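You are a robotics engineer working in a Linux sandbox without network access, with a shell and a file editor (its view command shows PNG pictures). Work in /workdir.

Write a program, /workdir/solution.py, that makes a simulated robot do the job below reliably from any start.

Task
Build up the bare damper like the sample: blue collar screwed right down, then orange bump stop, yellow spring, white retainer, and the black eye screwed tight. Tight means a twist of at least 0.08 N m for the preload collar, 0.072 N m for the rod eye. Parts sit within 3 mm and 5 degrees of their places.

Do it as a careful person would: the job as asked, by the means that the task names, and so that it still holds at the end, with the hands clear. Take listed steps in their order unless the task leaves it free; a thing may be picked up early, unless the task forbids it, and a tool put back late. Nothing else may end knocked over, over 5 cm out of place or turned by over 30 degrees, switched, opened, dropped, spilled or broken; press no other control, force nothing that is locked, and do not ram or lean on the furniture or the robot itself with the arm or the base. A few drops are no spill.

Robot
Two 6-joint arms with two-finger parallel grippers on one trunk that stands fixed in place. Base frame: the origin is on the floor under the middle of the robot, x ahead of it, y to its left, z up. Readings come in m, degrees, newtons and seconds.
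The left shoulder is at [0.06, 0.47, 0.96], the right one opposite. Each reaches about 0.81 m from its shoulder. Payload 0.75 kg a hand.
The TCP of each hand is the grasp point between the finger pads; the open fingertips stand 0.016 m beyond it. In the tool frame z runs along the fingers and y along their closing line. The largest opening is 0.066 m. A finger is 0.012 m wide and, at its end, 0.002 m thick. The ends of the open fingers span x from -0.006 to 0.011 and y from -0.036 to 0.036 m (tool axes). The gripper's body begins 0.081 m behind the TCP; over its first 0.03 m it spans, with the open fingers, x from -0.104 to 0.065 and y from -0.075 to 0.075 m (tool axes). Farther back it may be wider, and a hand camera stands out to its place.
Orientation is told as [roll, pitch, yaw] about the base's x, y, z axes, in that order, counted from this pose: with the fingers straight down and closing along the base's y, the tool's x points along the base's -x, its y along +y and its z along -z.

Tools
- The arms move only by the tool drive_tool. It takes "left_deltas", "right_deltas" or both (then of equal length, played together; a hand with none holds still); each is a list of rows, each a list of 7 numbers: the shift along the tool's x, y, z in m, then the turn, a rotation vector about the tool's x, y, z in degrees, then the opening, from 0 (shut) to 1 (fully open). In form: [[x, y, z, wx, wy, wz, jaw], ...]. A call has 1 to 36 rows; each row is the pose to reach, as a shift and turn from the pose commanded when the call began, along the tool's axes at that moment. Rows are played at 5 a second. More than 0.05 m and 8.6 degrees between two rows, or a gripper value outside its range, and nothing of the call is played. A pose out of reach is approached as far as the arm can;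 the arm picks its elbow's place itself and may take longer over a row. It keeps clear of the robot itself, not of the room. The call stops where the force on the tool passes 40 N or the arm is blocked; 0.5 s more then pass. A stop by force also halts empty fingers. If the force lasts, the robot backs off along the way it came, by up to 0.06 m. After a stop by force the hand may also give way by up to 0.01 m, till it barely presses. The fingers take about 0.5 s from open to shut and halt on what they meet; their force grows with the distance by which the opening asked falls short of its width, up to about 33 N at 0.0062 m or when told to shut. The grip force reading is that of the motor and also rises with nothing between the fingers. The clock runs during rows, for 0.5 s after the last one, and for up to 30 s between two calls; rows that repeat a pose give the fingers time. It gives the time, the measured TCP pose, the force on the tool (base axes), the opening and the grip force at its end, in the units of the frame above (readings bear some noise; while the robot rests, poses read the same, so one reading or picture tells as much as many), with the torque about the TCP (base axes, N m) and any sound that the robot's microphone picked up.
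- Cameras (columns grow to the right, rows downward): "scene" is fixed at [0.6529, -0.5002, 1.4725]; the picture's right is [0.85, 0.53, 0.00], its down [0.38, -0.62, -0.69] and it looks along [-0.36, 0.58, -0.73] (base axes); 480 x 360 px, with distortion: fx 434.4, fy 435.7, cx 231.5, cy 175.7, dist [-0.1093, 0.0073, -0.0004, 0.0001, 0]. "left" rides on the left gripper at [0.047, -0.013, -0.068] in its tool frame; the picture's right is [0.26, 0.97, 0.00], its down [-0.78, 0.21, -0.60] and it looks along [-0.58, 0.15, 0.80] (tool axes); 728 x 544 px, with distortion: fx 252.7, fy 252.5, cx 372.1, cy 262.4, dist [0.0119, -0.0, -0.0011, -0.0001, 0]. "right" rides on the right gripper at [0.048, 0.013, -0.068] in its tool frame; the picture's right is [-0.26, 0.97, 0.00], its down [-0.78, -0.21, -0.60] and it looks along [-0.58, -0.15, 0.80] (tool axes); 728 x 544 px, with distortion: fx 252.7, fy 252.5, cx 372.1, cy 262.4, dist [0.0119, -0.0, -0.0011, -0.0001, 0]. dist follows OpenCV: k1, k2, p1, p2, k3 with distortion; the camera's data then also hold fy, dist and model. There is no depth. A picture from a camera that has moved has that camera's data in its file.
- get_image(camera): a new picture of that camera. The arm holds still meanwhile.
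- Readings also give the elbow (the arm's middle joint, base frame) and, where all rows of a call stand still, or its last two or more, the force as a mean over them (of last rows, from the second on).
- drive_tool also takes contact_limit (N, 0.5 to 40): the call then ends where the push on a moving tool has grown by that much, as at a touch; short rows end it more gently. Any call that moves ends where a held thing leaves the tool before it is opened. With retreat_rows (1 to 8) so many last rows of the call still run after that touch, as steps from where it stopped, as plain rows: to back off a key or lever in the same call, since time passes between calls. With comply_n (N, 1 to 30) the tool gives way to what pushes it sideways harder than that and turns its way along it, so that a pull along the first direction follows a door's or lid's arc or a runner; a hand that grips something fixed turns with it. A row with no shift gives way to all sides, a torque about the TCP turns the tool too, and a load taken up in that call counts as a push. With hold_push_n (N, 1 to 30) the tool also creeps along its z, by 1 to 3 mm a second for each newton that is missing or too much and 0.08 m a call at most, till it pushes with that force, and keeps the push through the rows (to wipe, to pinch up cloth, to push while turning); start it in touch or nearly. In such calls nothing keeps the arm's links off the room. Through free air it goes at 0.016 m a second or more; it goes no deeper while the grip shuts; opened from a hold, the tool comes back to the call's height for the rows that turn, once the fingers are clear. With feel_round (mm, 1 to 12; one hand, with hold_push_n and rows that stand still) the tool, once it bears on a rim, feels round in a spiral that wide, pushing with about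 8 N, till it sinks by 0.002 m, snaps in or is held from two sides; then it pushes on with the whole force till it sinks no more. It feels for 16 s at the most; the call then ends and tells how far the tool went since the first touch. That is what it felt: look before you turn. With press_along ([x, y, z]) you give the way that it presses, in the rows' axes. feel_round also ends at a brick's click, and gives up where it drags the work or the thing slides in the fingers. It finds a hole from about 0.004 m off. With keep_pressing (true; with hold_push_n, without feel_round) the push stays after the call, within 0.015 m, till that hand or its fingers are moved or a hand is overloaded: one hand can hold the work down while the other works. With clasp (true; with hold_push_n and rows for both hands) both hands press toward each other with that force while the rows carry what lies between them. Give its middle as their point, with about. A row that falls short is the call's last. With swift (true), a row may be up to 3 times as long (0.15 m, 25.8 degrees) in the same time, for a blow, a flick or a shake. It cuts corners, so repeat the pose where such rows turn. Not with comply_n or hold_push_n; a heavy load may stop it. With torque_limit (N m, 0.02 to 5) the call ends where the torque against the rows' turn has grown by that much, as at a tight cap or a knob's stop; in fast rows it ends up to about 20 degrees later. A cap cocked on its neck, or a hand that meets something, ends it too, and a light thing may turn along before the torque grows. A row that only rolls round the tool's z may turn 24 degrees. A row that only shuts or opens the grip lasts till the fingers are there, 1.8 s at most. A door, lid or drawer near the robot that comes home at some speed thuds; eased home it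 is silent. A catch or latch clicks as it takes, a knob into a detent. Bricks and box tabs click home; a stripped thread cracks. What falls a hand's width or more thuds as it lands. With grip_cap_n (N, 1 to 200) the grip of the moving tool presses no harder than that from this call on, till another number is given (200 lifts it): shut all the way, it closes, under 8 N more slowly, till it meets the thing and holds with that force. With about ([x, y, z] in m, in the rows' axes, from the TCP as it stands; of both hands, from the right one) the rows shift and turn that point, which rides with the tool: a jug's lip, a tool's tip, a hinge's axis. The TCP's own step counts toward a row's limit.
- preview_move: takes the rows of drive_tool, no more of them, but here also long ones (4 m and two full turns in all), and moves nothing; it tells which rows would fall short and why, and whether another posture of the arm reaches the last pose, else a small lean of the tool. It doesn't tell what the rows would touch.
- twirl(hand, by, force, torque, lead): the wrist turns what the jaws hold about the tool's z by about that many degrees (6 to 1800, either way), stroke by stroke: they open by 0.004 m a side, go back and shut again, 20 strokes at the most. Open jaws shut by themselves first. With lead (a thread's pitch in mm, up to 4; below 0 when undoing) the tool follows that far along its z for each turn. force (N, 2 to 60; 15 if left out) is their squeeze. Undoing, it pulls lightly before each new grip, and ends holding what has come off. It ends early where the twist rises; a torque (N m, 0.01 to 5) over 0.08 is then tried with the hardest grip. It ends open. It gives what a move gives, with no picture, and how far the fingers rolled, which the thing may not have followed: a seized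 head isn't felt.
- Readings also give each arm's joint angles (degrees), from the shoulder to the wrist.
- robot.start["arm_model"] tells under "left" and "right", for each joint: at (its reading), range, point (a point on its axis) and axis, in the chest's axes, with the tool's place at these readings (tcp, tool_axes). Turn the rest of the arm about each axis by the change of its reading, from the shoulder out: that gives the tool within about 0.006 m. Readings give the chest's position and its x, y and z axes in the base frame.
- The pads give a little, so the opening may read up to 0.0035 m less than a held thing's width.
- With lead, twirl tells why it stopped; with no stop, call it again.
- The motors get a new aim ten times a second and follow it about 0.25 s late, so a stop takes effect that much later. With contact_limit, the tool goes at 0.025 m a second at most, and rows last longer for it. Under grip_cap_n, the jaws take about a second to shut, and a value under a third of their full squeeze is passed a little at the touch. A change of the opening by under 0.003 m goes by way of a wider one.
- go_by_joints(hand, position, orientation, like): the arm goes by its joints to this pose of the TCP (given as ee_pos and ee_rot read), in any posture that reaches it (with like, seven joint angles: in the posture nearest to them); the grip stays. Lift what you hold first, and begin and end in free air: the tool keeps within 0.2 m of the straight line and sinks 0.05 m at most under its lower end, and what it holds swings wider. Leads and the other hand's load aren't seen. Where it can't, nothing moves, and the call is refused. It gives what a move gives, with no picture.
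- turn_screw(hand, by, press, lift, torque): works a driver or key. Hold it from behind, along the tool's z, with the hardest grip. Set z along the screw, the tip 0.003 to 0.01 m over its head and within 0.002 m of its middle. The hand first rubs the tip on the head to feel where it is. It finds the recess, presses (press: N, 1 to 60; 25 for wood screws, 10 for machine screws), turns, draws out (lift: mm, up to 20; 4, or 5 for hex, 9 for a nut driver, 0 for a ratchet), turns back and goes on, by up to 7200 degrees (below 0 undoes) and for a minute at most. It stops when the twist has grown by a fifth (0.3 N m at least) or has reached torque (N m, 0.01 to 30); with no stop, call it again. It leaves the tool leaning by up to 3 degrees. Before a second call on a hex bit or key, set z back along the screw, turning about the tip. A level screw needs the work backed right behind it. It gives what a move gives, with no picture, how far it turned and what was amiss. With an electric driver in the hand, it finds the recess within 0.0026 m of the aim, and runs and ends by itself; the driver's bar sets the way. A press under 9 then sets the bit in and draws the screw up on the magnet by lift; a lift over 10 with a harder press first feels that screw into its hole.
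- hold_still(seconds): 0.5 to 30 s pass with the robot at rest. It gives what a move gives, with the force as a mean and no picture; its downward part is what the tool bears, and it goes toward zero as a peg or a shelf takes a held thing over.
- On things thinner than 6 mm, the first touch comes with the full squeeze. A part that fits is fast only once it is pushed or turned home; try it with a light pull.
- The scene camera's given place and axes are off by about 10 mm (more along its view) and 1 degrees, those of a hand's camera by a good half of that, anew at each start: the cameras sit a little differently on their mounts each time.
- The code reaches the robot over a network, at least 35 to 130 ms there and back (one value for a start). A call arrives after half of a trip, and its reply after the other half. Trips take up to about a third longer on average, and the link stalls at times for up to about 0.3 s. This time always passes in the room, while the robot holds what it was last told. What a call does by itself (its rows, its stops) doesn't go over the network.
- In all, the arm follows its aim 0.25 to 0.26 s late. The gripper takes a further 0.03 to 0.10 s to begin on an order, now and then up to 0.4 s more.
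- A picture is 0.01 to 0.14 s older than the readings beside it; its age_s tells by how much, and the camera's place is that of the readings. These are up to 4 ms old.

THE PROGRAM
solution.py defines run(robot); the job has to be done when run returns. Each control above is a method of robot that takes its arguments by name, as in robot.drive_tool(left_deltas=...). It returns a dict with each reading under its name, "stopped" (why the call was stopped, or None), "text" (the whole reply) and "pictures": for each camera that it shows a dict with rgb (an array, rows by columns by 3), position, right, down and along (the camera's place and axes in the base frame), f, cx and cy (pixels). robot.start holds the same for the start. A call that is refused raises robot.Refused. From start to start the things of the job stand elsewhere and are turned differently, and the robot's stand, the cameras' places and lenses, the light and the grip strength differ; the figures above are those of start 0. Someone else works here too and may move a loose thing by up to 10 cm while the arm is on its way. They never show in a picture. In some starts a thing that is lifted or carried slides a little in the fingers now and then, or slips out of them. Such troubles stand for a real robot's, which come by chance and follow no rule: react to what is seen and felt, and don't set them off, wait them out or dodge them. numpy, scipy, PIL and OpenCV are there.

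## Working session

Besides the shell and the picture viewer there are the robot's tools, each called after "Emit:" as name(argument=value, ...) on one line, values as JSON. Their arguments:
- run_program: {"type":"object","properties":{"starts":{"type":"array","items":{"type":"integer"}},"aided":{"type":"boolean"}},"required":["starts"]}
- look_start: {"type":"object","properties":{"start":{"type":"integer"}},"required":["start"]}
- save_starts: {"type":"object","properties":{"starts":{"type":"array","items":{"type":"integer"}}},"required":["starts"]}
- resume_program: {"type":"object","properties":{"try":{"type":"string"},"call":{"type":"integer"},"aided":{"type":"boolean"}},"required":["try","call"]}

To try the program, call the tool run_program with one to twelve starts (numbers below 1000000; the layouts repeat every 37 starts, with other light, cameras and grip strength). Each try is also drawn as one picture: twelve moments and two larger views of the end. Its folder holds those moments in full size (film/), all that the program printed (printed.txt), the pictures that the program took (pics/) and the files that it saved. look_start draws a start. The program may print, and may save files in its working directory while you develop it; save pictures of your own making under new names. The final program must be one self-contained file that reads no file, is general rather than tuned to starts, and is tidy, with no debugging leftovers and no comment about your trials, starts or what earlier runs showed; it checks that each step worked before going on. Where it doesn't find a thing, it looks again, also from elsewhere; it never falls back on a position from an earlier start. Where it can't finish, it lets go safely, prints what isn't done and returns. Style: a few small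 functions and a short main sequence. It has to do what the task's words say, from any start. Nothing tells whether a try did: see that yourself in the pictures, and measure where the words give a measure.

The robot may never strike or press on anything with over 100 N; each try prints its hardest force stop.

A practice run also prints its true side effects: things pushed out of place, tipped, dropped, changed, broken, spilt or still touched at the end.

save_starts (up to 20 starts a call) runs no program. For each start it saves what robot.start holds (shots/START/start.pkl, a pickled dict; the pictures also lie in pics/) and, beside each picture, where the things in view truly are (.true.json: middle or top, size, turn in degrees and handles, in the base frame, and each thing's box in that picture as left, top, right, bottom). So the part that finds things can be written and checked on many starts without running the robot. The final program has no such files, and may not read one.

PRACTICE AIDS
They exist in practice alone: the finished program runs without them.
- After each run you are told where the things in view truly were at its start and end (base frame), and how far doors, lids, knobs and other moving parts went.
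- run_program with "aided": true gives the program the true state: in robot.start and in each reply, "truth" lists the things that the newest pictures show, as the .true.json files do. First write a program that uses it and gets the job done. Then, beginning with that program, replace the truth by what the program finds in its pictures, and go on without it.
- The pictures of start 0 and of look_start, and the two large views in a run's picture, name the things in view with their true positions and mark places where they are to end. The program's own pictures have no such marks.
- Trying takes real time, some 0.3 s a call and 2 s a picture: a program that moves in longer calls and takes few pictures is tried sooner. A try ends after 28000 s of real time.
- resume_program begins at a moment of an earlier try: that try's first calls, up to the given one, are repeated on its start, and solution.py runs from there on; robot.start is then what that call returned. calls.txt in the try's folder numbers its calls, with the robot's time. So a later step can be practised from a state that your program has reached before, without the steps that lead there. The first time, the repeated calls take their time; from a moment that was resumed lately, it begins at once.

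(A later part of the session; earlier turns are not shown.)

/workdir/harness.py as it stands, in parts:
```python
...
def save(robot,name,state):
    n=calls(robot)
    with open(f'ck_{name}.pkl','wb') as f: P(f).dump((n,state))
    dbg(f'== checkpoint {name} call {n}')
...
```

```bash
cd /workdir && cat src/70_hold.py src/50_parts.py
```

```text
# ---------------------------------------------------------------- a part in the hand

IN_HAND = [0.0012, 0.0003, 0.0012, 0.01, 0.01, 0.01]
SPOTS = np.mgrid[-5:5.1:0.25, -4:4.1:0.25].reshape(2, -1).T / 1000     # away from the camera, and across
SHOULDER = 0.118                                # where the rod's thread ends
SWAY = deg([0.7, 0, 0, 0, 0, 0])
PITCH = 0.001                                   # of both threads
GENTLE, FIRM, HARD = 0.05, 0.2, 0.3             # torques that end a stroke: at a thread's end, and to tighten


class Hold:
    """A part between the fingers of an arm, and the work on the damper with it."""

    def __init__(self, calibration, arm, part, lean, yaws=(0,)):
        self.calibration, self.arm, self.part, self.lean, self.yaws = calibration, arm, part, lean, yaws
        self.seat = inv(grasp(part, lean))      # the part's pose in the tool's frame
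        self.foot, self.yaw = calibration.stand(0)[:3, 3], self.middle

    @property
    def middle(self):
        return self.yaws[len(self.yaws) // 2]

    @property
    def place(self):
        return self.arm.tool @ self.seat

    @property
    def height(self):
        return self.place[2, 3] - self.foot[2]

    @property
    def risen(self):
        """How much higher the part sits in the fingers than it was meant to."""
        return (grasp(self.part, self.lean) @ self.seat)[2, 3]

    def at(self, height, yaw=None, aside=(0, 0)):
        """The tool's pose for the part on the damper's axis."""
        return spot(self.foot, self.yaw if yaw is None else yaw, height) @ pose((*aside, 0)) @ inv(self.seat)

    def holds(self):
        return self.arm.jaw == 0 and abs(self.arm.width - self.part.width) < 0.003

    def feel(self):
        if not self.holds():
            raise Failed("it is not in the fingers")

    def look(self):
        """Follows any slide of the part in the fingers."""
        self.feel()
        view = View(self.arm)
        rise = slide(self.part, view, inv(self.seat) @ view.mount)
        before = self.seat[:3, 3].copy()  # dev
        self.seat = self.seat @ pose(rise * (abs(rise) > 0.002) * UP)
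        self.seat[1, 3] = 0
        self.seat[:3, 3] = fit_part(self.part, [(view, view.mount)], self.seat, IN_HAND, 0.0015, held=True)[:3, 3]
        print('  in hand', round(rise * 1000, 1), ((self.seat[:3, 3] - before) @ self.seat[:3, :3] * 1000).round(1), round(self.risen * 1000, 1), TRUTH(self.part, self.place))  # dev
        return view

    def sight(self, view):
        """Finds the damper's axis at the part's height anew; gives the damper's pose."""
        height = self.place[2, 3] - TABLE
        stand = self.calibration.sight(view, [(self.part.radius, height, height + self.part.height)])
        self.foot = carry(stand, (height - 0.012) * UP) - (height - 0.012) * UP
        return stand

    def lower(self, height, pace=0.004, **options):
        self.arm.move(self.at(height), pace, rest=2, **options)
        self.feel()

    def peck(self, top, aside):
        """Lines the part up just over a height and lets the shoulder alone lower it; True if it goes on."""
        arm, point = self.arm, self.seat[:3, 3]
        T, J = arm.jacobian(arm.q + arm.errors[:6])
        way = J[:3, 1] + np.cross(J[3:, 1], T[:3, :3] @ point)
        entry = carry(self.at(top, aside=aside), point)
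        arm.settle(entry + 0.005 * way / way[2], point, within=(0.0006, 0.002), tries=6)
        before = self.place[:3, 3]  # dev
        arm.lead[1:3] = 1, 0
        aim = np.r_[arm.aim[0], arm.aim_for(arm.q)[1:3], arm.aim[3:]]
        sink = self.height - top + 0.004
        for count in range(6):
            height, aim[1], sink = self.height, aim[1] - sink / way[2], 0.003
            arm.drive([(arm.aim + aim) / 2] + [aim] * 3, free=False)
            print('  peck', (aside * 1000).round(1), ((before - self.foot) @ turn(self.yaw * UP) * 1000).round(1), ((self.place[:3, 3] - self.foot) @ turn(self.yaw * UP) * 1000).round(1))  # dev
            if self.height < top - 0.0025:
                return True
            if count >= 2 and height - self.height < 0.0003:
                break
        return False

    def caught(self):
        """True if the rod keeps the part from following the arm from side to side; then that is where it is."""
        self.lower(ROD[2] - 0.007, free=False)
        aim, places = self.arm.aim, []
        for way in (1, -1, 0):
            self.arm.drive([aim + way * SWAY] * 3, free=False)
            places.append(self.place[:3, 3])
        print('  sway', (norm((places[0] - places[1])[:2]) * 1000).round(1), ((np.mean(places, axis=0) - self.foot) @ turn(self.yaw * UP) * 1000).round(1), TRUTH(self.part))  # dev
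        if norm((places[0] - places[1])[:2]) > 0.55 * SWAY[0] * norm((self.foot - self.arm.points[1])[:2]):
            return False
        self.seat[:3, 3] += (self.foot - np.mean(places, axis=0)) * [1, 1, 0] @ self.arm.tool[:3, :3]
        return True

    def slip_over(self, top):
        """Brings the part's hole over what ends at that height, each time trying the likeliest spot that is left."""
        odds, drift = np.exp(-0.5 * norm(SPOTS / (0.0016, 0.0012), axis=1) ** 2), np.zeros(2)
        for count in range(16):
            self.lower(top + 0.011, free=count == 0)
            if count % 2 == 0:
                self.sight(self.look())
            aside = SPOTS[odds.argmax()]
            if self.peck(top, aside - drift) and (top < ROD[2] or self.caught()):
                return
            landed = carry(inv(spot(self.foot, self.yaw)), self.place[:3, 3])[:2]
            odds *= 1 - 0.75 * np.exp(-(norm(SPOTS - landed, axis=1) / 0.001) ** 4)
            drift += np.clip(landed - aside, -0.002, 0.002) / 2
        raise Failed("it does not go on")

    def swing(self, yaw, height, pace=7.5, **options):
        """Turns the hand about the damper's axis, by `pace` degrees a row; True if it met resistance."""
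        start, last = self.height, self.yaw + (yaw_of(self.place) - self.yaw + np.pi) % (2 * np.pi) - np.pi
        steps = np.linspace(0, 1, int(abs(yaw - last) / deg(pace)) + 2)[1:]
        self.yaw = yaw
        poses = [self.at(start + (height - start) * min(1, 3 * s), last + s * (yaw - last)) for s in steps]
        return self.arm.follow(poses, **options)

    def let_go(self):
        self.arm.grip(2 * self.part.radius + 0.014)
        self.seat = inv(grasp(self.part, self.lean))

    def take(self, height, yaw):
        """Grips the part where it sits on the damper."""
        height -= 0.0015 * (self.part is COLLAR)
        self.swing(yaw, height + 0.001)
        self.arm.settle(self.foot + height * UP, self.seat[:3, 3], within=(0.0015, 0.0028))
        self.arm.grip(0)

    def stroke(self, by, push, pace, torque):
        """Turns the part clockwise by up to an angle; gives the angle and whether it met that torque."""
        start = self.yaw
        stopped = self.swing(max(self.yaws[0], start - by), self.height - push, pace, free=False, torque_limit=torque)
        angle = (start - yaw_of(self.place) + 1) % (2 * np.pi) - 1
        self.yaw = start - angle
        return angle, stopped

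    def screw(self, left):
        """Turns the part down by about so far: till two gentle strokes in a row stop, then three times firmly."""
        tight, stopped = 0, False
        for count in range(60):
            if tight < 2:
                by = deg(60) if stopped or left < 0 else np.pi
                angle, stopped = self.stroke(by, 0.003 if count < 3 else 0.001, 7.5, GENTLE)
            else:
                angle, stopped = self.stroke(deg(50), 0, 3, FIRM)
            left -= PITCH * angle / (2 * np.pi)
            tight = tight + 1 if stopped or (tight >= 2 and left < 0.001) else 0
            print('  stroke', count, tight, ((self.place[:3, 3] - self.foot) * 1000).round(1), round(np.degrees(angle)), round(left * 1000, 1), self.arm.width, 'stop' * stopped, TRUTH(self.part))  # dev
            if tight == 5:
                return
            if left < -0.004:
                break
            self.let_go()
            self.take(self.part.seat + max(0, left), self.yaws[-1])
            self.feel()
        raise Failed("it does not get tight")

    def sweep(self):
        """Works round the eye's head from one end of the hand's range; True after two strokes on its flats."""
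        yaw, strokes = self.yaws[-1], 0
        while strokes < 2 and yaw > self.yaws[0] + deg(12):
            self.take(HEAD.seat, yaw)
            flat = 0.005 < self.arm.width < 0.012
            before, width = TRUTH(EYE), self.arm.width  # dev
            self.stroke(deg(25), 0.001, 3, HARD)
            print('  head', width, self.arm.width, round(np.degrees(self.yaw)), 'stop' * bool(self.arm.reply['stopped']), before, TRUTH(EYE))  # dev
            yaw, strokes = self.yaw if flat else yaw - deg(25), strokes + flat
            self.let_go()
        return strokes == 2

    def work_past(self, height, times):
        """Presses the part down to a height, twisting it to and fro so that it comes off any edge that it hangs on."""
        for count in range(10):
            yaw = np.clip(self.middle + deg(30) * (-1) ** count, self.yaws[0], self.yaws[-1])
            extra = 0.001 * count * (self.height > height)
            self.swing(yaw, min(self.height, height) - 0.004 - extra, free=False)
            self.feel()
            print('  twist', ((self.place[:3, 3] - self.foot) * 1000).round(1), self.arm.reply[self.arm.name + '_ft_force'], TRUTH(self.part), TRUTH(SPRING))  # dev
            times -= self.height < height
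            if not times:
                return True
        return False

    def lead_down(self, height):
        """Leads the part from a height on the damper down to its seat; False if it is felt to hang on the way."""
        part = self.part
        if part is RETAINER:
            return self.work_past(part.seat + 0.0017, 2 if height > SHOULDER else 6)
        if part is STOP and self.height > SHOULDER - 0.004 and not self.work_past(SHOULDER - 0.004, 1):
            return False
        if part is SPRING:
            self.lower(part.seat + 0.009, free=False)
            self.sight(self.look())
            self.arm.settle(self.foot + (part.seat + 0.004) * UP, self.seat[:3, 3], (0.0006, 0.003), 5, free=False)
        self.lower(min(self.height, part.seat + part.thread) - 0.001, free=False)
        print('  down', ((self.place[:3, 3] - self.foot) * 1000).round(1), TRUTH(part))  # dev
        if part.thread:
            self.screw(min(height - part.seat, part.thread))
        return True

    def seen_height(self):
        view = View(self.arm)
        return height_on_rod(self.part, view, inv(self.sight(view)) @ view.camera)

    def regrip(self, height):
        """Takes hold of the part again where it is seen to lie on the damper."""
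        self.take(height, self.middle)
        self.feel()
        self.seat = self.seat @ pose((height - self.height) * UP)

    def work_home(self, height):
        """Brings the part down from a height, lets go, and sees that it sits on its seat."""
        for _ in range(4):
            down = self.lead_down(height)
            felt = self.height  # dev
            self.let_go()
            height = self.seen_height()
            print('  seen', down, round((height - self.part.seat) * 1000, 1), round((felt - self.part.seat) * 1000, 1), TRUTH(self.part))  # dev
            if down and height < self.part.seat + 0.002:
                return
            self.regrip(height)
        raise Failed("it does not come down to its seat")


# ---------------------------------------------------------------- finding the parts

class Part:
    """A loose part. Its frame has the origin in the middle of its foot and z along its axis."""

    def __init__(self, name, rings, bore, seat, tips, hold, thread=0):
        self.name, self.rings, self.bore = name, np.array(rings) / 1000, bore / 1000
        self.radius, self.height = self.rings[:, 0].max(), self.rings[:, 2].max()
        self.width = 2 * self.radius - 0.0007   # what the opening reads when it is held
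        self.seat = seat / 1000                 # its foot over the table when it is in place
        self.tips = tips / 1000                 # the lowest fingertip over its foot when it is picked up
        self.hold = hold / 1000                 # from the fingertips back to the middle of the grip
        self.thread = thread / 1000             # how far it is screwed down


COLLAR = Part("blue collar", [(16.8, 0, 8.6)], bore=11.2, seat=36.7, tips=1.5, hold=3.5, thread=4.3)
STOP = Part("orange bump stop", [(7.9, 0, 12)], bore=3.2, seat=88, tips=2.5, hold=4.5)
SPRING = Part("yellow spring", [(14.4, 2, 72)], bore=12, seat=45.7, tips=48, hold=10)
RETAINER = Part("white retainer", [(11.5, 1, 5.5), (15.8, 5.5, 9)], bore=3.3, seat=114.3, tips=1.5, hold=4)
EYE = Part("black rod eye", [(6.9, 0, 16), (6.9, 16, 30)], bore=3, seat=124, tips=5, hold=5, thread=4.2)
HEAD = Part("eye's flat head", [(6.9, 0, 15.5)], bore=0, seat=137.5, tips=5, hold=5)
PARTS = [COLLAR, STOP, SPRING, RETAINER, EYE]
GRID = np.moveaxis(np.mgrid[0.18:0.66:0.001, -0.42:0.40:0.001], 0, -1)


def likeness(part, colour):
    """From 0 to 1, how well colours (the table's white being 1, 1, 1) fit a part."""
    r, g, b = np.moveaxis(colour, -1, 0)
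    orange = (r - g) / (r + g + 0.1)
    value = {COLLAR: lambda: ((b - r) / (b + r + 0.1) - 0.15) / 0.15,
             STOP: lambda: (orange - 0.12) / 0.08,
             SPRING: lambda: np.minimum((g - b) / (g + b + 0.1) - 0.06, 0.35 - 1.5 * orange) / 0.1,
             RETAINER: lambda: np.minimum(b - 0.4, 0.3 - abs(r - b)) / 0.15,
             EYE: lambda: np.minimum(0.55 - np.maximum(r, b), 0.25 - abs(r - b)) / 0.15}[part]()
    value = np.clip(value, 0, 1).astype(np.float32)
    return cv2.morphologyEx(value, cv2.MORPH_CLOSE, np.ones((9, 9))) if part is SPRING else value


def outline(part, eye):
    """The edges of a part's outline seen from the eye (in its frame), each with the part on its left."""
    edges, facing = [], np.arctan2(eye[1], eye[0])
    for radius, low, high in part.rings:
        half = np.arccos(min(1, radius / norm(eye[:2])))
        near, far = np.linspace(-half, half, 18)[1:-1], np.linspace(half, 2 * np.pi - half, 22)[1:-1]
        edges.append(flanks(radius, low, high, eye, int(np.clip((high - low) * 800, 4, 20))))
        for height, above in ((low, -1), (high, 1)):
            behind = (eye[2] - height) * above > 0
            way = above if behind else -above
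            edges.append(circle(radius, height, facing + (far if behind else near)) * [1, 1, 1, way, way, way])
    edges = np.vstack(edges)
    points = edges[:, :3]
    beyond = ~hidden(points, eye, part.rings) & ~hidden(points, 2 * points - eye, part.rings)
    return edges[beyond]


def spring_shape(view, camera, within):
    """A picture of the spring with the gaps between its coils filled, for a spring about where it is expected."""
    r, g, b = np.moveaxis(view.colour, -1, 0)
    near, filled = np.zeros((2,) + r.shape, np.uint8)
    around = np.vstack([circle(SPRING.radius + within, height, np.arange(16) * np.pi / 8)[:, :3]
                        for height in (-within, SPRING.height + within)])
    cv2.fillConvexPoly(near, cv2.convexHull(view.pixels(around, camera).round().astype(np.int32)), 1)
    labels, _ = ndimage.label(near & view.free() & (g - b > 0.27 * (g + b + 0.1)) & (r - g < 0.21 * (r + g + 0.1)),
                              np.ones((3, 3)))
    sizes = np.bincount(labels.ravel())[1:]
    if sizes.sum() > 0.03 * near.sum():
        wire = np.isin(labels, 1 + np.flatnonzero(sizes > 0.15 * sizes.max()))
        cv2.fillConvexPoly(filled, cv2.convexHull(cv2.findNonZero(wire.astype(np.uint8))), 1)
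    return filled.astype(np.float32)


def agreement(part, view, camera):
    """From 0 to 1, how much the view looks as if the part were there; None where it would not show."""
    edges = outline(part, camera[:3, 3])
    pixels = view.pixels(edges[:, :3], camera)
    middle, free = view.pixels(part.height / 2 * UP, camera), view.free()
    own = likeness(part, view.colour)
    inner = middle + 0.7 * (pixels - middle)
    outer = pixels + unit(pixels - middle) * 0.004 * view.focus / norm(camera[:3, 3])
    shows = np.minimum(sample(free, inner[None], 0), sample(free, outer[None], 0))[0] > 0.99
    if shows.mean() < 0.3:
        return None
    inside, outside = (sample(own, p[None, shows]).mean() for p in (inner, outer))
    if part is RETAINER:
        grey, hole = view.colour.mean(axis=2), view.pixels(part.height * UP, camera)
        darkest = np.nanmin(sample(grey, hole + np.mgrid[-2:3, -2:3].T, 1))
        return inside * np.clip(3 * (1 - darkest / np.median(sample(grey, inner[None, shows]))), 0, 1)
    return inside * (1 - outside)


def candidates(part, top):
    """The likeliest places of a part in a top view, with their scores."""
    def mean(image, inner, outer):
        return cv2.filter2D(image, -1, band(int(outer) + 1, inner, outer), borderType=cv2.BORDER_CONSTANT)

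    radius, bore, table = 1000 * part.radius, 1000 * part.bore, likeness(RETAINER, top)
    if part is RETAINER:
        grey = top.mean(axis=2)
        face = mean(grey, bore + 2, radius - 2)
        rough = np.sqrt(abs(mean(grey ** 2, bore + 2, radius - 2) - face ** 2))
        scores = np.clip(2.5 * (face - mean(grey, 0, bore - 1) - 3 * rough) / (face + 0.1), 0, 1)
        scores *= mean(table, bore + 2, radius + 8) ** 2
    else:
        scores = mean(likeness(part, top), 0 if part in (SPRING, EYE) else bore + 0.5, radius)
        scores *= (0.1 + 0.9 * mean(table, radius + 3, radius + 10)) ** (1 if part is SPRING else 2)
    for _ in range(5):
        best = np.unravel_index(scores.argmax(), scores.shape)
        yield GRID[best], scores[best]
        scores[norm(GRID - GRID[best], axis=2) < 0.01] = 0


def rank_places(part, views, top, stands):
    """Places where the part may stand, best first, with how well the top view and the single views bear it out."""
    ranked = []
    for (x, y), score in candidates(part, top):
        place = pose((x, y, TABLE))
        votes = [agreement(part, view, inv(place) @ view.camera) for view in views
                 if not any(hidden(np.array([[x - a, y - b, part.height / 2]]), view.camera[:3, 3] - (a, b, TABLE),
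                                   [(BUILT[0], 0, BUILT[2])])[0] for a, b, _ in stands)]
        votes = [vote for vote in votes if vote is not None and np.isfinite(vote)]
        if votes and norm(stands[:, :2] - (x, y), axis=1).min() > 0.03:
            ranked.append((max(score, 0) ** 0.5 * np.percentile(votes, 45), place))
    return sorted(ranked, key=lambda entry: -entry[0])


def part_edges(part, eye):
    edges = outline(part, eye)
    if part is EYE:
        return edges[edges[:, 2] < part.rings[0, 2] - 0.001]
    if part is SPRING:
        return edges
    return np.r_[edges, circle(part.bore, part.height, np.arange(20) * np.pi / 10) * [1, 1, 1, -1, -1, -1]]


def all_edges(part, eye):
    """The same with the near rim of a flat top, which lies within the outline."""
    rim = circle(part.radius, part.height, np.arctan2(eye[1], eye[0]) + np.linspace(-1.2, 1.2, 18))
    return part_edges(part, eye) if part in (SPRING, EYE) else np.r_[part_edges(part, eye), rim]


def contrast(part, view, camera, within):
    """A function that tells how well the part's colour ends at its edges, for a camera pose and shifts in pixels."""
    grey = view.colour.mean(axis=2)
    own = {RETAINER: lambda: grey, EYE: lambda: -np.log(np.clip(grey, 0.15, 0.7)),
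           SPRING: lambda: spring_shape(view, camera, within)}.get(part, lambda: likeness(part, view.colour))()
    own = cv2.GaussianBlur(np.where(view.free(), own, np.nan), (3, 3), 0)

    def scores(camera, shifts=np.zeros((1, 2))):
        edges = part_edges(part, camera[:3, 3])
        pixels, normals = edge_pixels(view, camera, edges)
        inside, outside = (sample(own, pixels + k * normals + shifts[:, None]) for k in (2, -2))
        steps = np.nan_to_num(inside - outside)
        if part is RETAINER:
            steps = np.clip(steps, -0.03, np.where(norm(edges[:, :2], axis=1) < 0.005, 0.5, 0.05))
        return np.minimum(steps, 0.6) if part is EYE else steps, normals

    return scores


def best_shift(part, view, camera, within):
    """The rays, in the part's frame, to where it is expected and to where its outline lies on its colour."""
    size = min(int(within * view.focus[0] / norm(camera[:3, 3])), 45)
    shifts = np.mgrid[-size:size + 1, -size:size + 1].reshape(2, -1).T
    steps, _ = contrast(part, view, camera, within)(camera, shifts)
    middle = view.pixels(part.height / 2 * UP, camera)
    return view.rays(np.array([middle, middle + shifts[steps.sum(axis=1).argmax()]])) @ camera[:3, :3].T


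def slide(part, view, camera):
    """How far a held part lies higher on its axis than expected."""
    scores, rises = contrast(part, view, camera, 0.02), np.arange(-2.2 * part.hold, 0.007, 0.0005)
    seen = (scores(pose(-rise * UP) @ camera) for rise in rises)
    support = [steps[0] @ abs(normals[:, 1]) for steps, normals in seen]
    return rises[np.argmax(np.where(abs(rises) < 0.0016, 1.3, 1) * support + 1e-3 * (abs(rises) < 0.0003))]


def fit_part(part, sights, guess, spread, within, held=False):
    """The part's pose that fits its edges best.

    `sights` pairs views with their cameras' poses, in the same frame as `guess`. `spread` tells how far the
    guess may be off along and about that frame's axes; `within` how far it is sought for in the last view.
    """
    def placed(x):
        return pose(guess[:3, 3] + x[:3], turn(x[3:]) @ guess[:3, :3])

    def residuals(x, found, scale):
        terms = [soften(misfit(view, inv(placed(x)) @ camera, edges), scale) * edges[:, 7]
                 for (view, camera), edges in zip(sights, found)]
        return np.concatenate(terms + [x / spread])

    view, camera = sights[-1]
    own = inv(guess) @ camera
    before, after = (guess[:3, :3] @ ray for ray in best_shift(part, view, own, within))
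    distance, across = norm(own[:3, 3] - part.height / 2 * UP), np.eye(3) - np.outer(after, after)
    weights = np.diag(1e-4 / np.array(spread[:3]))
    x = np.r_[np.linalg.lstsq(np.r_[across, weights], np.r_[-distance * across @ before, 0, 0, 0])[0], 0, 0, 0]
    images = [(spring_shape(view, inv(placed(x)) @ camera, 0.004) if part is SPRING else view.colour, view.free(held))
              for view, camera in sights]
    for reach in (4, 3, 2, 1.5):
        cameras = [inv(placed(x)) @ camera for _, camera in sights]
        found = [find_edges(view, camera, all_edges(part, camera[:3, 3]), reach, *image)
                 for (view, _), camera, image in zip(sights, cameras, images)]
        x = refine(lambda x: residuals(x, found, reach / 4), x, spread)
    return placed(x)


def height_on_rod(part, view, camera):
    """The height of a part's foot on the damper: where its rims lie on the strongest edges of the view."""
    if part is SPRING:
        image = spring_shape(view, pose(-part.seat * UP) @ camera, 0.01)[..., None]
    else:
        image = np.dstack([view.colour, likeness(part, view.colour)])
    image = cv2.GaussianBlur(np.where(view.free()[..., None], image, np.nan), (0, 0), 1.2)

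    def support(height):
        own = pose(-height * UP) @ camera
        edges = all_edges(part, own[:3, 3])
        pixels, normals = edge_pixels(view, own, edges[norm(edges[:, :2], axis=1) > part.bore + 0.001])
        change = np.diff(sample(image, pixels + np.multiply.outer((-1.5, 1.5), normals)), axis=0)
        return np.nansum(np.sqrt(abs(change.reshape(len(pixels), -1))) * abs(normals[:, 1:]))

    return max(np.arange(part.seat - 0.003, ROD[2] if part is STOP else part.seat + 0.012, 0.00025), key=support)
```

```bash
cd /workdir && cat t_log.py | head -40; python t_log.py 039_start211 335 385 2>&1 | cut -c1-200 | head -70
```

```text
import sys,logs,numpy as np
L=logs.pickle.load(open(f'runs/{sys.argv[1]}/log.pkl','rb'))
a=int(sys.argv[2]) if len(sys.argv)>2 else 0
b=int(sys.argv[3]) if len(sys.argv)>3 else 10**9
n=0
for name,kw,r in L[1:]:
    if name=='note': continue
    n+=1
    if n<a or n>b or name=='get_image': continue
    if 'refused' in r: print(n,name,r);continue
    h='left' if 'left_deltas' in kw or kw.get('hand')=='left' else 'right'
    rows=kw.get(h+'_deltas',[[0]*7])
    print(n,h[0],len(rows),np.round(np.array(rows[-1])*[1000,1000,1000,1,1,1,66],1),'|',r['time'],np.round(r[h+'_ee_pos'],4),r[h+'_joint angles'],'F',r[h+'_ft_force'],'M',r[h+'_moment'],r[h+'_grip_width'],r[h+'_gripper_force'],r['stopped'] or '',{k:v for k,v in kw.items() if 'deltas' not in k} or '')
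Traceback (most recent call last):
  File "/workdir/t_log.py", line 2, in <module>
    L=logs.pickle.load(open(f'runs/{sys.argv[1]}/log.pkl','rb'))
                       ~~~~^^^^^^^^^^^^^^^^^^^^^^^^^^^^^^^^^^^^
FileNotFoundError: [Errno 2] No such file or directory: 'runs/039_start211/log.pkl'
```

```bash
cd /workdir && cat src/30_view.py src/40_calibration.py
```

```text
# ---------------------------------------------------------------- pictures

# Finger outline as the hand's camera sees it (mm, tool axes, y from the pad): outer edge, tip, back edge.
FINGER = np.array([[17.5, 13.2, -20], [9.4, -0.2, 16], [7, -0.2, 16], [-1.1, -0.2, 16], [-15.5, 3.8, -25]]) / 1000


class View:
    """A picture from a hand's camera, placed by the arm's present calibration."""

    def __init__(self, arm, picture=None):
        picture = picture or arm.robot.get_image(camera=arm.name)["pictures"][arm.name]
        axes = Rotation.from_matrix(np.array([picture["right"], picture["down"], picture["along"]]).T)
        self.arm, self.q, self.width = arm, arm.q, arm.width
        self.seat = inv(arm.fk(arm.q)) @ pose(picture["position"], axes.as_matrix())
        self.focus, self.centre = np.array([picture["f"], picture["fy"]]), np.array([picture["cx"], picture["cy"]])
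        self.dist = np.array(picture["dist"], float)
        self.rgb = np.array(picture["rgb"], np.uint8)
        upper = self.rgb[:self.rgb.shape[0] // 2:2, ::2].reshape(-1, 3)
        self.white = np.median(upper[upper[:, 2] >= np.percentile(upper[:, 2], 60)], axis=0).astype(np.float32)

    @property
    def colour(self):
        return self.rgb / self.white

    @property
    def linear(self):
        """Proportional to the light, so that blur does not shift edges."""
        return cv2.LUT(self.rgb, (np.arange(256, dtype=np.float32)[:, None, None] / self.white) ** 2.2)

    @property
    def tool(self):
        return self.arm.fk(self.q + self.arm.errors[:6])

    @property
    def mount(self):
        return self.seat @ step(self.arm.errors[6:])

    @property
    def camera(self):
        return self.tool @ self.mount

    def pixels(self, points, camera=None):
        """Where points show; `camera` is the camera's pose in their frame (the base frame if left out)."""
        p = carry(inv(self.camera if camera is None else camera), points)
        x, y = np.moveaxis(p[..., :2] / np.maximum(p[..., 2:], 0.004), -1, 0)
        k1, k2, p1, p2, _ = self.dist
        r2 = np.minimum(x * x + y * y, 4)
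        radial = 1 + k1 * r2 + k2 * r2 * r2
        bend = np.stack([2 * p1 * x * y + p2 * (r2 + 2 * x * x), p1 * (r2 + 2 * y * y) + 2 * p2 * x * y], -1)
        return (np.stack([x, y], -1) * radial[..., None] + bend * (r2 < 4)[..., None]) * self.focus + self.centre

    def rays(self, pixels):
        """Unit rays, in the camera's axes, through pixels."""
        flat = cv2.undistortPoints(((pixels - self.centre) / self.focus).reshape(-1, 1, 2), np.eye(3), self.dist)
        return unit(np.c_[flat[:, 0], np.ones(len(flat))])

    def free(self, held=False):
        """True where no finger covers the picture, or could cover a thing that is held."""
        mask = np.ones(self.rgb.shape[:2], np.uint8)
        tip = np.array([[x, y, 0.0165] for x in (-0.002, 0.009) for y in (-0.0005, 0.002)])
        far = np.array([[x, y, -0.02] for x in (-0.015, 0.02) for y in (0, 0.014)])
        for side in (1, -1):
            if held and side * self.mount[1, 3] < self.width / 2:
                continue
            near, back = (self.pixels((p + [0, self.width / 2, 0]) * [1, side, 1], self.mount) for p in (tip, far))
            hull = cv2.convexHull(np.r_[near, near + 10 * (back - near)].round().astype(np.int32))
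            cv2.fillConvexPoly(mask, hull, 0)
        return cv2.erode(mask, np.ones((3, 3))) > 0


def sample(image, pixels, outside=np.nan):
    """Interpolated values of an image at an array of pixels."""
    flat = np.asarray(pixels, np.float32).reshape(pixels.shape[0], -1, 2)
    values = cv2.remap(np.asarray(image, np.float32), flat, None, cv2.INTER_LINEAR, borderValue=(outside,) * 4)
    return values.reshape(pixels.shape[:-1] + image.shape[2:])


def top_view(views, grid, height):
    """The median colour, over the views, of a grid of places at one height over the table."""
    points = np.dstack([grid, np.full(grid.shape[:2], TABLE + height)]).astype(np.float32)
    layers = np.empty((len(views),) + points.shape, np.float16)
    for view, layer in zip(views, layers):
        pixels = np.vstack([view.pixels(strip) for strip in np.array_split(points, 8)])
        layer[:] = sample(np.where(view.free()[..., None], view.colour, np.nan), pixels)
        layer[norm(points - view.camera[:3, 3], axis=-1) > 0.5] = np.nan
    layers.sort(axis=0)
    count = sum(np.isfinite(layer) for layer in layers)[None]
    return np.nan_to_num(np.take_along_axis(layers, count // 2 % len(views), axis=0)[0]).astype(np.float32)


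def circle(radius, height, angles):
    """Points and tangents of a level circle."""
    c, s = np.cos(angles), np.sin(angles)
    return np.c_[radius * c, radius * s, height + 0 * c, -s, c, 0 * c]


def segment(a, b, count):
    """Points and tangents of a straight edge, its ends left out."""
    return np.c_[np.linspace(a, b, count + 2)[1:-1], np.tile(unit(np.subtract(b, a)), (count, 1))]


def flanks(radius, low, high, eye, count):
    """The two outlines of an upright cylinder; seen from the eye, each runs with the cylinder on its left."""
    edges = []
    for side in (1, -1):
        angle = np.arctan2(eye[1], eye[0]) + side * np.arccos(min(1, radius / norm(eye[:2])))
        x, y = radius * np.cos(angle), radius * np.sin(angle)
        edges.append(segment(*[(x, y, low), (x, y, high)][::side], count))
    return np.vstack(edges)


def hidden(points, eye, cylinders):
    """True for points that one of the upright cylinders (radius, low, high) hides from the eye."""
    way, covered = eye - points, np.zeros(len(points), bool)
    nearest = -(points[:, :2] * way[:, :2]).sum(1) / (way[:, :2] ** 2).sum(1)
    for radius, low, high in cylinders:
        first, last = np.clip(np.sort([(z - points[:, 2]) / way[:, 2] for z in (low, high)], axis=0), 0, 1)
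        closest = points[:, :2] + way[:, :2] * np.clip(nearest, first, last)[:, None]
        covered |= (last - first > 0.002) & (norm(closest, axis=1) < radius - 0.0002)
    return covered


def edge_pixels(view, camera, edges):
    """The pixels of edge points and the normals there, which point to the edge's left."""
    pixels = view.pixels(edges[:, :3], camera)
    along = unit(view.pixels(edges[:, :3] + 1e-4 * edges[:, 3:], camera) - pixels + 1e-9)
    return pixels, along[:, ::-1] * [1, -1]


def find_edges(view, camera, edges, reach, image, free):
    """Seeks the strongest edge across each model edge. Gives rows of point, pixel, normal and weight."""
    pixels, normals = edge_pixels(view, camera, edges)
    along = normals[:, ::-1] * [-1, 1]
    offsets = np.arange(-reach - 1.5, reach + 1.6, 0.25)
    probes = pixels[:, None] + offsets[:, None] * normals[:, None]
    profile = np.mean([sample(image, probes + k * along[:, None], 0) for k in (-1, 0, 1)], axis=0)
    slope = 4 * ndimage.gaussian_filter1d(profile, 2.5, axis=1, order=1)
    slope = norm(slope, axis=2) / 3 ** 0.5 if slope.ndim == 3 else slope
    peaks = (slope[:, 1:-1] >= slope[:, :-2]) & (slope[:, 1:-1] > slope[:, 2:])
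    best = (peaks * slope[:, 1:-1] * np.exp(-(offsets[1:-1] / reach) ** 2)).argmax(axis=1) + 1
    a, b, c = (slope[np.arange(len(best)), best + k] for k in (-1, 0, 1))
    shift = offsets[best] + 0.125 * (a - c) / np.minimum(a - 2 * b + c, -1e-9)
    found = pixels + shift[:, None] * normals
    good = (b > 0.012) & (abs(shift) < reach) & (np.minimum(sample(free, found, 0), sample(free, pixels, 0)) > 0.99)
    return np.c_[edges[:, :3], found, normals, np.minimum(b / 0.08, 1)][good]


def misfit(view, camera, found):
    """How far, in pixels, the model's edge points lie across the edges that were found for them."""
    return ((view.pixels(found[:, :3], camera) - found[:, 3:5]) * found[:, 5:7]).sum(axis=1)


def soften(residuals, scale):
    """Residuals whose squares grow ever more slowly beyond `scale`."""
    return np.sign(residuals) * np.sqrt(np.log1p((residuals / scale) ** 2))


def refine(residuals, start, spread, steps=8):
    """Least squares from a first guess whose entries may be off by about `spread`."""
    return start + least_squares(lambda change: residuals(start + change), 0 * start, x_scale=spread,
                                 max_nfev=steps, ftol=1e-3).x


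# ---------------------------------------------------------------- the stands, and calibration on them

PLATE = np.array([0.028, 0.036, 0.0065])        # half sides and thickness
SCREWS = [(x, y, 0.0077) for x in (-0.02, 0.02) for y in (-0.028, 0.028)]
BLOCK, CAP, THREAD = (0.022, 0.007, 0.024), (0.0125, 0.024, 0.035), (0.011, 0.035, 0.0515)
BODY, ROD = (0.0103, 0.0515, 0.0865), (0.0029, 0.0865, 0.1335)
BUILT = (0.017, 0.035, 0.155)                   # all that a finished damper carries
SPREAD = np.r_[deg([1.5, 1, 1, 3, 2, 3]), [0.007] * 3, deg([0.7] * 3)]


def stand_edges(eye, cover):
    """The edges of a stand that show from the eye; `cover` lists cylinders that hide its column."""
    corners = PLATE[:2] * np.array([(1, 1), (-1, 1), (-1, -1), (1, -1)])
    edges = []
    for a, b in zip(corners, np.roll(corners, -1, axis=0)):
        height = 0 if (eye[:2] - a) @ (a + b) > 0 else PLATE[2]
        edges.append(segment((*a, height), (*b, height), 12))
    edges += [circle(0.0037, 0, np.arange(6) * np.pi / 3) + [*screw, 0, 0, 0] for screw in SCREWS]
    edges += [flanks(*CAP, eye, 2), flanks(*THREAD, eye, 4), flanks(*BODY[:2], BODY[2] - 0.002, eye, 10),
              flanks(*ROD, eye, 12)]
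    edges = np.vstack(edges)
    column = [(r + 0.002, low, high) for r, low, high in (BLOCK, CAP, THREAD, BODY, ROD)]
    flat = edges[:, 2] < 0.01
    return edges[~(flat & hidden(edges[:, :3], eye, column) | hidden(edges[:, :3], eye, [BODY, *cover]))]


def finger_outline(views):
    """Signed distance, on a threefold grid, from the open fingers: they stay dark while the scene changes."""
    brightest = np.max([view.colour.mean(axis=2) for view in views], axis=0)
    labels, _ = ndimage.label(cv2.resize(brightest, None, fx=3, fy=3, interpolation=cv2.INTER_CUBIC) > 0.62)
    scene = (labels == np.bincount(labels[labels > 0]).argmax()).astype(np.uint8)
    outside, inside = (cv2.distanceTransform(m, cv2.DIST_L2, cv2.DIST_MASK_PRECISE) for m in (scene, 1 - scene))
    return (outside - inside) / 3


def finger_misfit(view):
    points = np.vstack([segment(FINGER[i], FINGER[i + 1], 10)[:, :3] for i in (0, 2, 3)]) + [0, OPENING / 2, 0]
    pixels = view.pixels(np.r_[points, points * [1, -1, 1]], view.mount) * 3 + 1
    return ndimage.map_coordinates(view.arm.outline, pixels.T[::-1], order=1, mode="nearest")


def match_features(views):
    """Rows of two view numbers and the two rays of a feature that both views show."""
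    sift = cv2.SIFT_create(1000, contrastThreshold=0.02, enable_precise_upscale=True)
    features, rows = [], []
    for view in views:
        mask = (view.arm.outline[1::3, 1::3] > 6).astype(np.uint8)
        points, looks = sift.detectAndCompute(view.rgb.mean(axis=2).astype(np.uint8), mask)
        features.append((view.rays(np.array([p.pt for p in points])), np.sqrt(looks / looks.sum(1, keepdims=True))))
    for i, j in itertools.combinations(range(len(views)), 2):
        distance = 1 - features[i][1] @ features[j][1].T
        best, two = distance.argmin(axis=1), np.partition(distance, 1, axis=1)
        good = (two[:, 0] < 0.6 * two[:, 1]) & (distance.argmin(axis=0)[best] == np.arange(len(best)))
        rows.append(np.c_[np.tile([i, j], (good.sum(), 1)), features[i][0][good], features[j][0][best[good]]])
    return np.vstack(rows)


def feature_misfit(cameras, matches):
    """How far, in about pixels, the two rays of each match pass each other."""
    A, B = cameras[matches[:, 0].astype(int)], cameras[matches[:, 1].astype(int)]
    a, b = (np.einsum("nij,nj->ni", C[:, :3, :3], ray) for C, ray in ((A, matches[:, 2:5]), (B, matches[:, 5:8])))
    across_a, across_b = (np.cross(A[:, :3, 3] - B[:, :3, 3], ray) for ray in (a, b))
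    return 250 * (across_a * b).sum(axis=1) / np.sqrt((across_a ** 2 + across_b ** 2).sum(axis=1))


class Calibration:
    """Finds both arms' errors and the two stands from fingers, matched features and the stands' edges."""

    def __init__(self, arms, views):
        self.arms, self.views, self.first = arms, list(views), {view.arm: view for view in views}
        self.stands, self.covers, self.edges = np.zeros((0, 3)), [], []
        for arm in arms:
            arm.outline = finger_outline([view for view in views if view.arm is arm])
        self.matches = np.zeros((0, 8))
        for scale in (30, 5):
            self.adjust(scale)
        self.matches = match_features(views)
        for scale in (10, 4, 1.5, 0.5):
            self.adjust(scale)
        self.matches = self.matches[abs(feature_misfit(self.cameras(), self.matches)) < 3]

    def stand(self, number):
        x, y, yaw = self.stands[number]
        return pose((x, y, TABLE), turn(yaw * UP))

    def cameras(self):
        cameras = np.empty((len(self.views), 4, 4))
        for arm in self.arms:
            own = [i for i, view in enumerate(self.views) if view.arm is arm]
            tools = arm.fk(np.array([self.views[i].q for i in own]) + arm.errors[:6])
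            cameras[own] = tools @ np.array([self.views[i].seat for i in own]) @ step(arm.errors[6:])
        return cameras

    def adjust(self, scale):
        def residuals(x):
            self.arms[0].errors, self.arms[1].errors, self.stands = x[:12], x[12:24], x[24:].reshape(-1, 3)
            cameras, stands = self.cameras(), [inv(self.stand(k)) for k in range(len(self.stands))]
            terms = [x[:24] / spread[:24], 0.7 * soften(feature_misfit(cameras, self.matches), scale)]
            terms += [soften(finger_misfit(view), scale) * max(1, scale / 2) for view in self.first.values()]
            terms += [soften(misfit(self.views[i], stands[k] @ cameras[i], found), scale) * found[:, 7]
                      for i, k, found in self.edges]
            return np.concatenate(terms)

        spread = np.r_[SPREAD, SPREAD, np.tile([0.003, 0.003, 0.03], len(self.stands))]
        start = np.r_[self.arms[0].errors, self.arms[1].errors, self.stands.ravel()]
        residuals(least_squares(residuals, start, x_scale=spread, max_nfev=12, ftol=1e-3).x)

    def measure(self, i, reach):
        view = self.views[i]
        for k, cover in enumerate(self.covers):
            camera = inv(self.stand(k)) @ view.camera
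            if norm(camera[:3, 3]) < 0.4:
                found = find_edges(view, camera, stand_edges(camera[:3, 3], cover), reach, view.linear, view.free())
                if len(found) > 15:
                    yield i, k, found

    def sight(self, view, cover):
        """The damper's pose as one close view shows it, given the cylinders that hide some of it."""
        camera, x, image, free = inv(self.stand(0)) @ view.camera, np.zeros(6), view.linear, view.free()
        spread = np.r_[[0.001] * 3, deg([0.25] * 3)]
        for reach in (4, 2.5, 1.5):
            seen = camera @ step(x)
            found = find_edges(view, seen, stand_edges(seen[:3, 3], self.covers[0] + cover), reach, image, free)
            x = refine(lambda x: np.r_[soften(misfit(view, camera @ step(x), found), reach / 4) * found[:, 7],
                                       x / spread], x, spread)
        return view.camera @ inv(camera @ step(x))

    def place_stands(self, damper, sample):
        self.stands, self.covers = np.array([damper, sample]), [[], [BUILT]]
        for reach in (5, 3, 2, 1.5):
            self.edges = [e for i in range(len(self.views)) for e in self.measure(i, reach)]
            self.adjust(reach / 4)


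def band(size, inner, outer, yaw=None):
    """An averaging kernel between two circles (radii in mm) or, given a yaw, two outlines of the plate."""
    x, y = np.mgrid[-size:size + 1, -size:size + 1]
    distance = np.hypot(x, y)
    if yaw is not None:
        distance = np.maximum(abs(x * np.cos(yaw) + y * np.sin(yaw)) - 1000 * PLATE[0],
                              abs(y * np.cos(yaw) - x * np.sin(yaw)) - 1000 * PLATE[1])
    kernel = ((distance >= inner) & (distance <= outer)).astype(np.float32)
    return kernel / kernel.sum()


def find_stands(views, grid, top):
    """Place and yaw of the bare damper's stand and of the sample's: dark plates, the sample's under yellow."""
    dark, yaws = np.clip((0.7 - top.max(axis=2)) / 0.2, 0, 1), deg(np.arange(0, 180, 3))
    scores = np.array([cv2.filter2D(dark, -1, band(56, -7, -1, yaw) - band(56, 2, 7, yaw)) for yaw in yaws])
    best, stands = scores.max(axis=0), []
    for _ in range(2):
        i, j = np.unravel_index(best.argmax(), best.shape)
        if best[i, j] < 0.7:
            raise Failed("the damper and the sample were not both found")
        stands.append([*grid[i, j], yaws[scores[:, i, j].argmax()]])
        best[norm(grid - grid[i, j], axis=2) < 0.05] = 0

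    def yellowness(stand):
        patch = np.mgrid[-0.012:0.013:0.001, -0.012:0.013:0.001].T + stand[:2]
        colour = top_view(views, patch, 0.08)
        return np.mean(colour[..., 1] - colour[..., 2])

    return sorted(stands, key=yellowness)
```

```bash
cd /workdir && sed -n 1,3p runs/039_start211/calls.txt | cut -c1-200; grep -n "" runs/039_start211/calls.txt | sed -n 240,300p | cut -c1-150; ls runs/039_start211/pics | grep png | tr '\n' ' '
```

```text
1 2.4 s drive_tool
2 4.8 s drive_tool
3 4.8 s get_image
240:240 505.0 s get_image
241:241 506.3 s drive_tool
242:242 507.5 s drive_tool
243:243 509.1 s drive_tool
244:244 511.5 s drive_tool
245:245 511.6 s get_image
246:246 513.9 s drive_tool
247:247 515.7 s drive_tool
248:248 517.3 s drive_tool
249:249 519.2 s drive_tool
250:250 519.3 s get_image
251:251 520.6 s drive_tool
252:252 521.8 s drive_tool
253:253 523.0 s drive_tool
254:254 524.2 s drive_tool
255:255 525.3 s drive_tool
256:256 526.5 s drive_tool
257:257 527.9 s drive_tool
258:258 529.2 s drive_tool
259:259 530.6 s drive_tool
260:260 532.0 s drive_tool
261:261 533.1 s drive_tool
262:262 534.3 s drive_tool
263:263 535.5 s drive_tool
264:264 536.6 s drive_tool
265:265 537.8 s drive_tool
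266:266 539.0 s drive_tool
267:267 540.4 s drive_tool
268:268 541.8 s drive_tool
269:269 543.1 s drive_tool
270:270 544.5 s drive_tool
271:271 544.6 s get_image
272:272 545.9 s drive_tool
273:273 547.1 s drive_tool
274:274 548.2 s drive_tool
275:275 549.8 s drive_tool
276:276 551.0 s drive_tool
277:277 552.8 s drive_tool
278:278 556.2 s drive_tool
279:279 556.2 s get_image
280:280 558.6 s drive_tool
281:281 558.7 s get_image
282:282 561.7 s drive_tool
283:283 561.8 s get_image
284:284 567.6 s drive_tool
285:285 567.6 s get_image
286:286 570.0 s drive_tool
287:287 570.1 s get_image
288:288 574.3 s drive_tool
289:289 574.4 s get_image
290:290 577.4 s drive_tool
291:291 577.4 s get_image
292:292 582.2 s drive_tool
293:293 582.3 s get_image
294:294 585.3 s drive_tool
295:295 587.9 s drive_tool
296:296 587.9 s get_image
297:297 590.3 s drive_tool
298:298 590.4 s get_image
299:299 593.4 s drive_tool
300:300 593.4 s get_image
000_left.png 000_right.png 000_scene.png 003_right.png 006_right.png 008_right.png 011_right.png 013_right.png 016_right.png 018_right.png 021_right.png 025_left.png 027_left.png 030_left.png 033_left.png 035_left.png 038_left.png 040_left.png 043_left.png 048_left.png 052_left.png 055_left.png 070_left.png 086_right.png 088_right.png 090_right.png 096_right.png 101_right.png 103_right.png 193_right.png 200_left.png 202_left.png 204_left.png 211_left.png 216_left.png 229_left.png 235_right.png 237_right.png 240_right.png 246_right.png 250_right.png 252_right.png 262_right.png 269_right.png 274_right.png 277_right.png 279_right.png 284_right.png 289_right.png 311_right.png 319_right.png 322_right.png 324_right.png 326_right.png 328_right.png 330_right.png 332_right.png 334_right.png 337_left.png 340_left.png 342_left.png 344_left.png 346_left.png 348_left.png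 350_left.png 352_left.png 356_right.png 358_right.png 360_right.png 362_right.png 364_right.png 366_right.png 368_right.png 370_right.png 374_left.png 376_left.png 378_left.png 380_left.png 382_left.png 384_left.png 386_left.png 388_left.png 392_right.png 394_right.png 396_right.png 398_right.png 400_right.png 402_right.png 404_right.png 406_right.png 409_left.png 411_left.png 414_left.png 416_left.png 418_left.png 420_left.png 422_left.png 424_left.png 428_right.png 430_right.png 432_right.png 434_right.png 436_right.png 438_right.png 440_right.png 442_right.png 445_left.png 447_left.png 449_left.png 452_left.png 454_left.png 456_left.png 458_left.png 460_left.png 463_right.png 465_right.png 468_right.png 470_right.png 472_right.png 474_right.png 476_right.png 478_right.png 481_left.png 483_left.png 485_left.png 487_left.png 489_left.png 491_left.png 494_left.png 496_left.png 499_right.png 501_right.png 503_right.png 505_right.png 507_right.png 510_right.png 512_right.png 514_right.png 517_left.png 519_left.png 521_left.png 523_left.png 525_left.png 527_left.png 529_left.png 531_left.png 
```

```bash
cd /workdir && cat montage.py | head -20; python - <<'E'
from PIL import Image
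names=['284_right','289_right','311_right','319_right','326_right','328_right']
W=Image.new('RGB',(728*3//1,544*2))
for i,n in enumerate(names):
    W.paste(Image.open(f'runs/039_start211/pics/{n}.png'),((i%3)*728,(i//3)*544))
W.resize((1638,816)).save('/tmp/m.png')
E
```

```text
import sys, numpy as np
from PIL import Image, ImageDraw
def montage(paths, cols, out, scale=1.0, crop=None, labels=None):
    ims=[]
    for i,p in enumerate(paths):
        im=Image.open(p).convert('RGB') if isinstance(p,str) else Image.fromarray(p).convert('RGB')
        if crop: im=im.crop(crop)
        if scale!=1: im=im.resize((int(im.width*scale),int(im.height*scale)),Image.LANCZOS)
        ImageDraw.Draw(im).text((3,3),labels[i] if labels else (p[-40:] if isinstance(p,str) else str(i)),fill=(255,0,0))
        ims.append(im)
    w=max(i.width for i in ims);h=max(i.height for i in ims)
    rows=(len(ims)+cols-1)//cols
    M=Image.new('RGB',(w*cols,h*rows))
    for i,im in enumerate(ims): M.paste(im,((i%cols)*w,(i//cols)*h))
    M.save(out)
```

View /tmp/m.png

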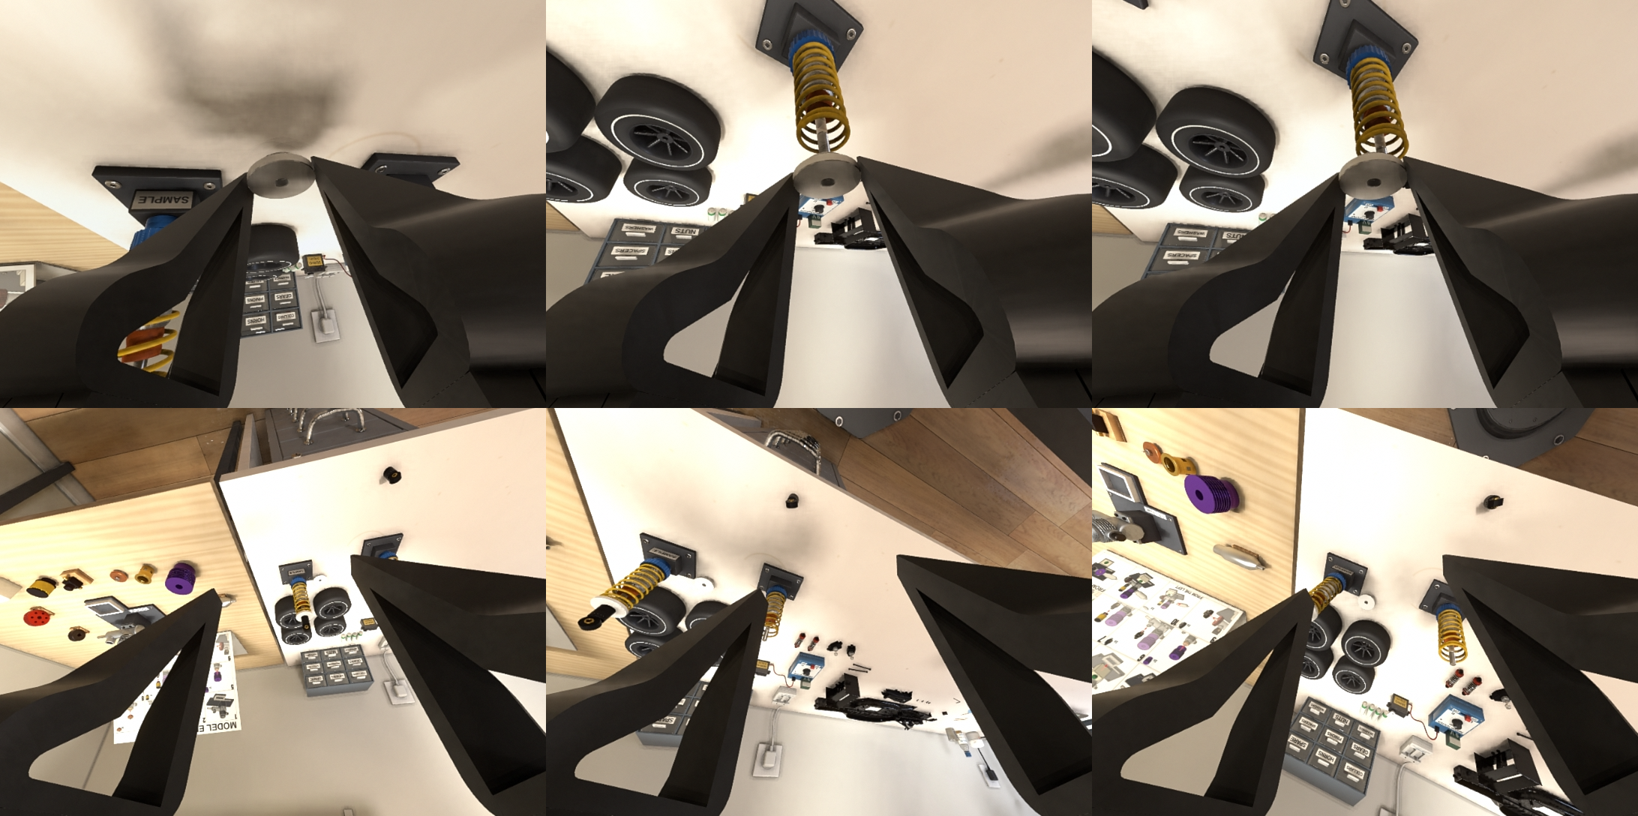

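```bash
cd /workdir && python - <<'E'
import glob,os
calls=[l.split() for l in open('runs/039_start211/calls.txt')]
imgs=[c for c in calls if c[3]=='get_image']
pics=sorted(p for p in glob.glob('runs/039_start211/pics/*.png') if '000_' not in p)
print(len(imgs),len(pics))
for c,p in list(zip(imgs,pics))[35:62]: print(c,os.path.basename(p))
E
cat runs/039_start211/pics/311_right.json | head -60 | tr -d '\n ' ; ls runs/039_start211/film
```

```text
143 143
['203', '451.2', 's', 'get_image'] 240_right.png
['209', '459.0', 's', 'get_image'] 246_right.png
['213', '465.3', 's', 'get_image'] 250_right.png
['215', '470.0', 's', 'get_image'] 252_right.png
['224', '482.8', 's', 'get_image'] 262_right.png
['231', '490.2', 's', 'get_image'] 269_right.png
['236', '499.9', 's', 'get_image'] 274_right.png
['238', '502.8', 's', 'get_image'] 277_right.png
['240', '505.0', 's', 'get_image'] 279_right.png
['245', '511.6', 's', 'get_image'] 284_right.png
['250', '519.3', 's', 'get_image'] 289_right.png
['271', '544.6', 's', 'get_image'] 311_right.png
['279', '556.2', 's', 'get_image'] 319_right.png
['281', '558.7', 's', 'get_image'] 322_right.png
['283', '561.8', 's', 'get_image'] 324_right.png
['285', '567.6', 's', 'get_image'] 326_right.png
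['287', '570.1', 's', 'get_image'] 328_right.png
['289', '574.4', 's', 'get_image'] 330_right.png
['291', '577.4', 's', 'get_image'] 332_right.png
['293', '582.3', 's', 'get_image'] 334_right.png
['296', '587.9', 's', 'get_image'] 337_left.png
['298', '590.4', 's', 'get_image'] 340_left.png
['300', '593.4', 's', 'get_image'] 342_left.png
['302', '599.3', 's', 'get_image'] 344_left.png
['304', '601.7', 's', 'get_image'] 346_left.png
['306', '605.6', 's', 'get_image'] 348_left.png
['308', '608.7', 's', 'get_image'] 350_left.png
{"position":[0.4223,-0.0914,0.9458],"right":[-0.5358,0.8379,0.1038],"down":[0.4642,0.1896,0.8652],"along":[0.7052,0.5118,-0.4906],"f":252.7,"cx":372.1,"cy":262.4,"fy":252.5,"dist":[0.0119,-0.0,-0.0011,-0.0001,0],"model":"radial","age_s":0.042}00_0s.png
01_42s.png
02_82s.png
03_118s.png
04_155s.png
05_231s.png
06_289s.png
07_428s.png
08_531s.png
09_775s.png
10_912s.png
11_1059s.png
```

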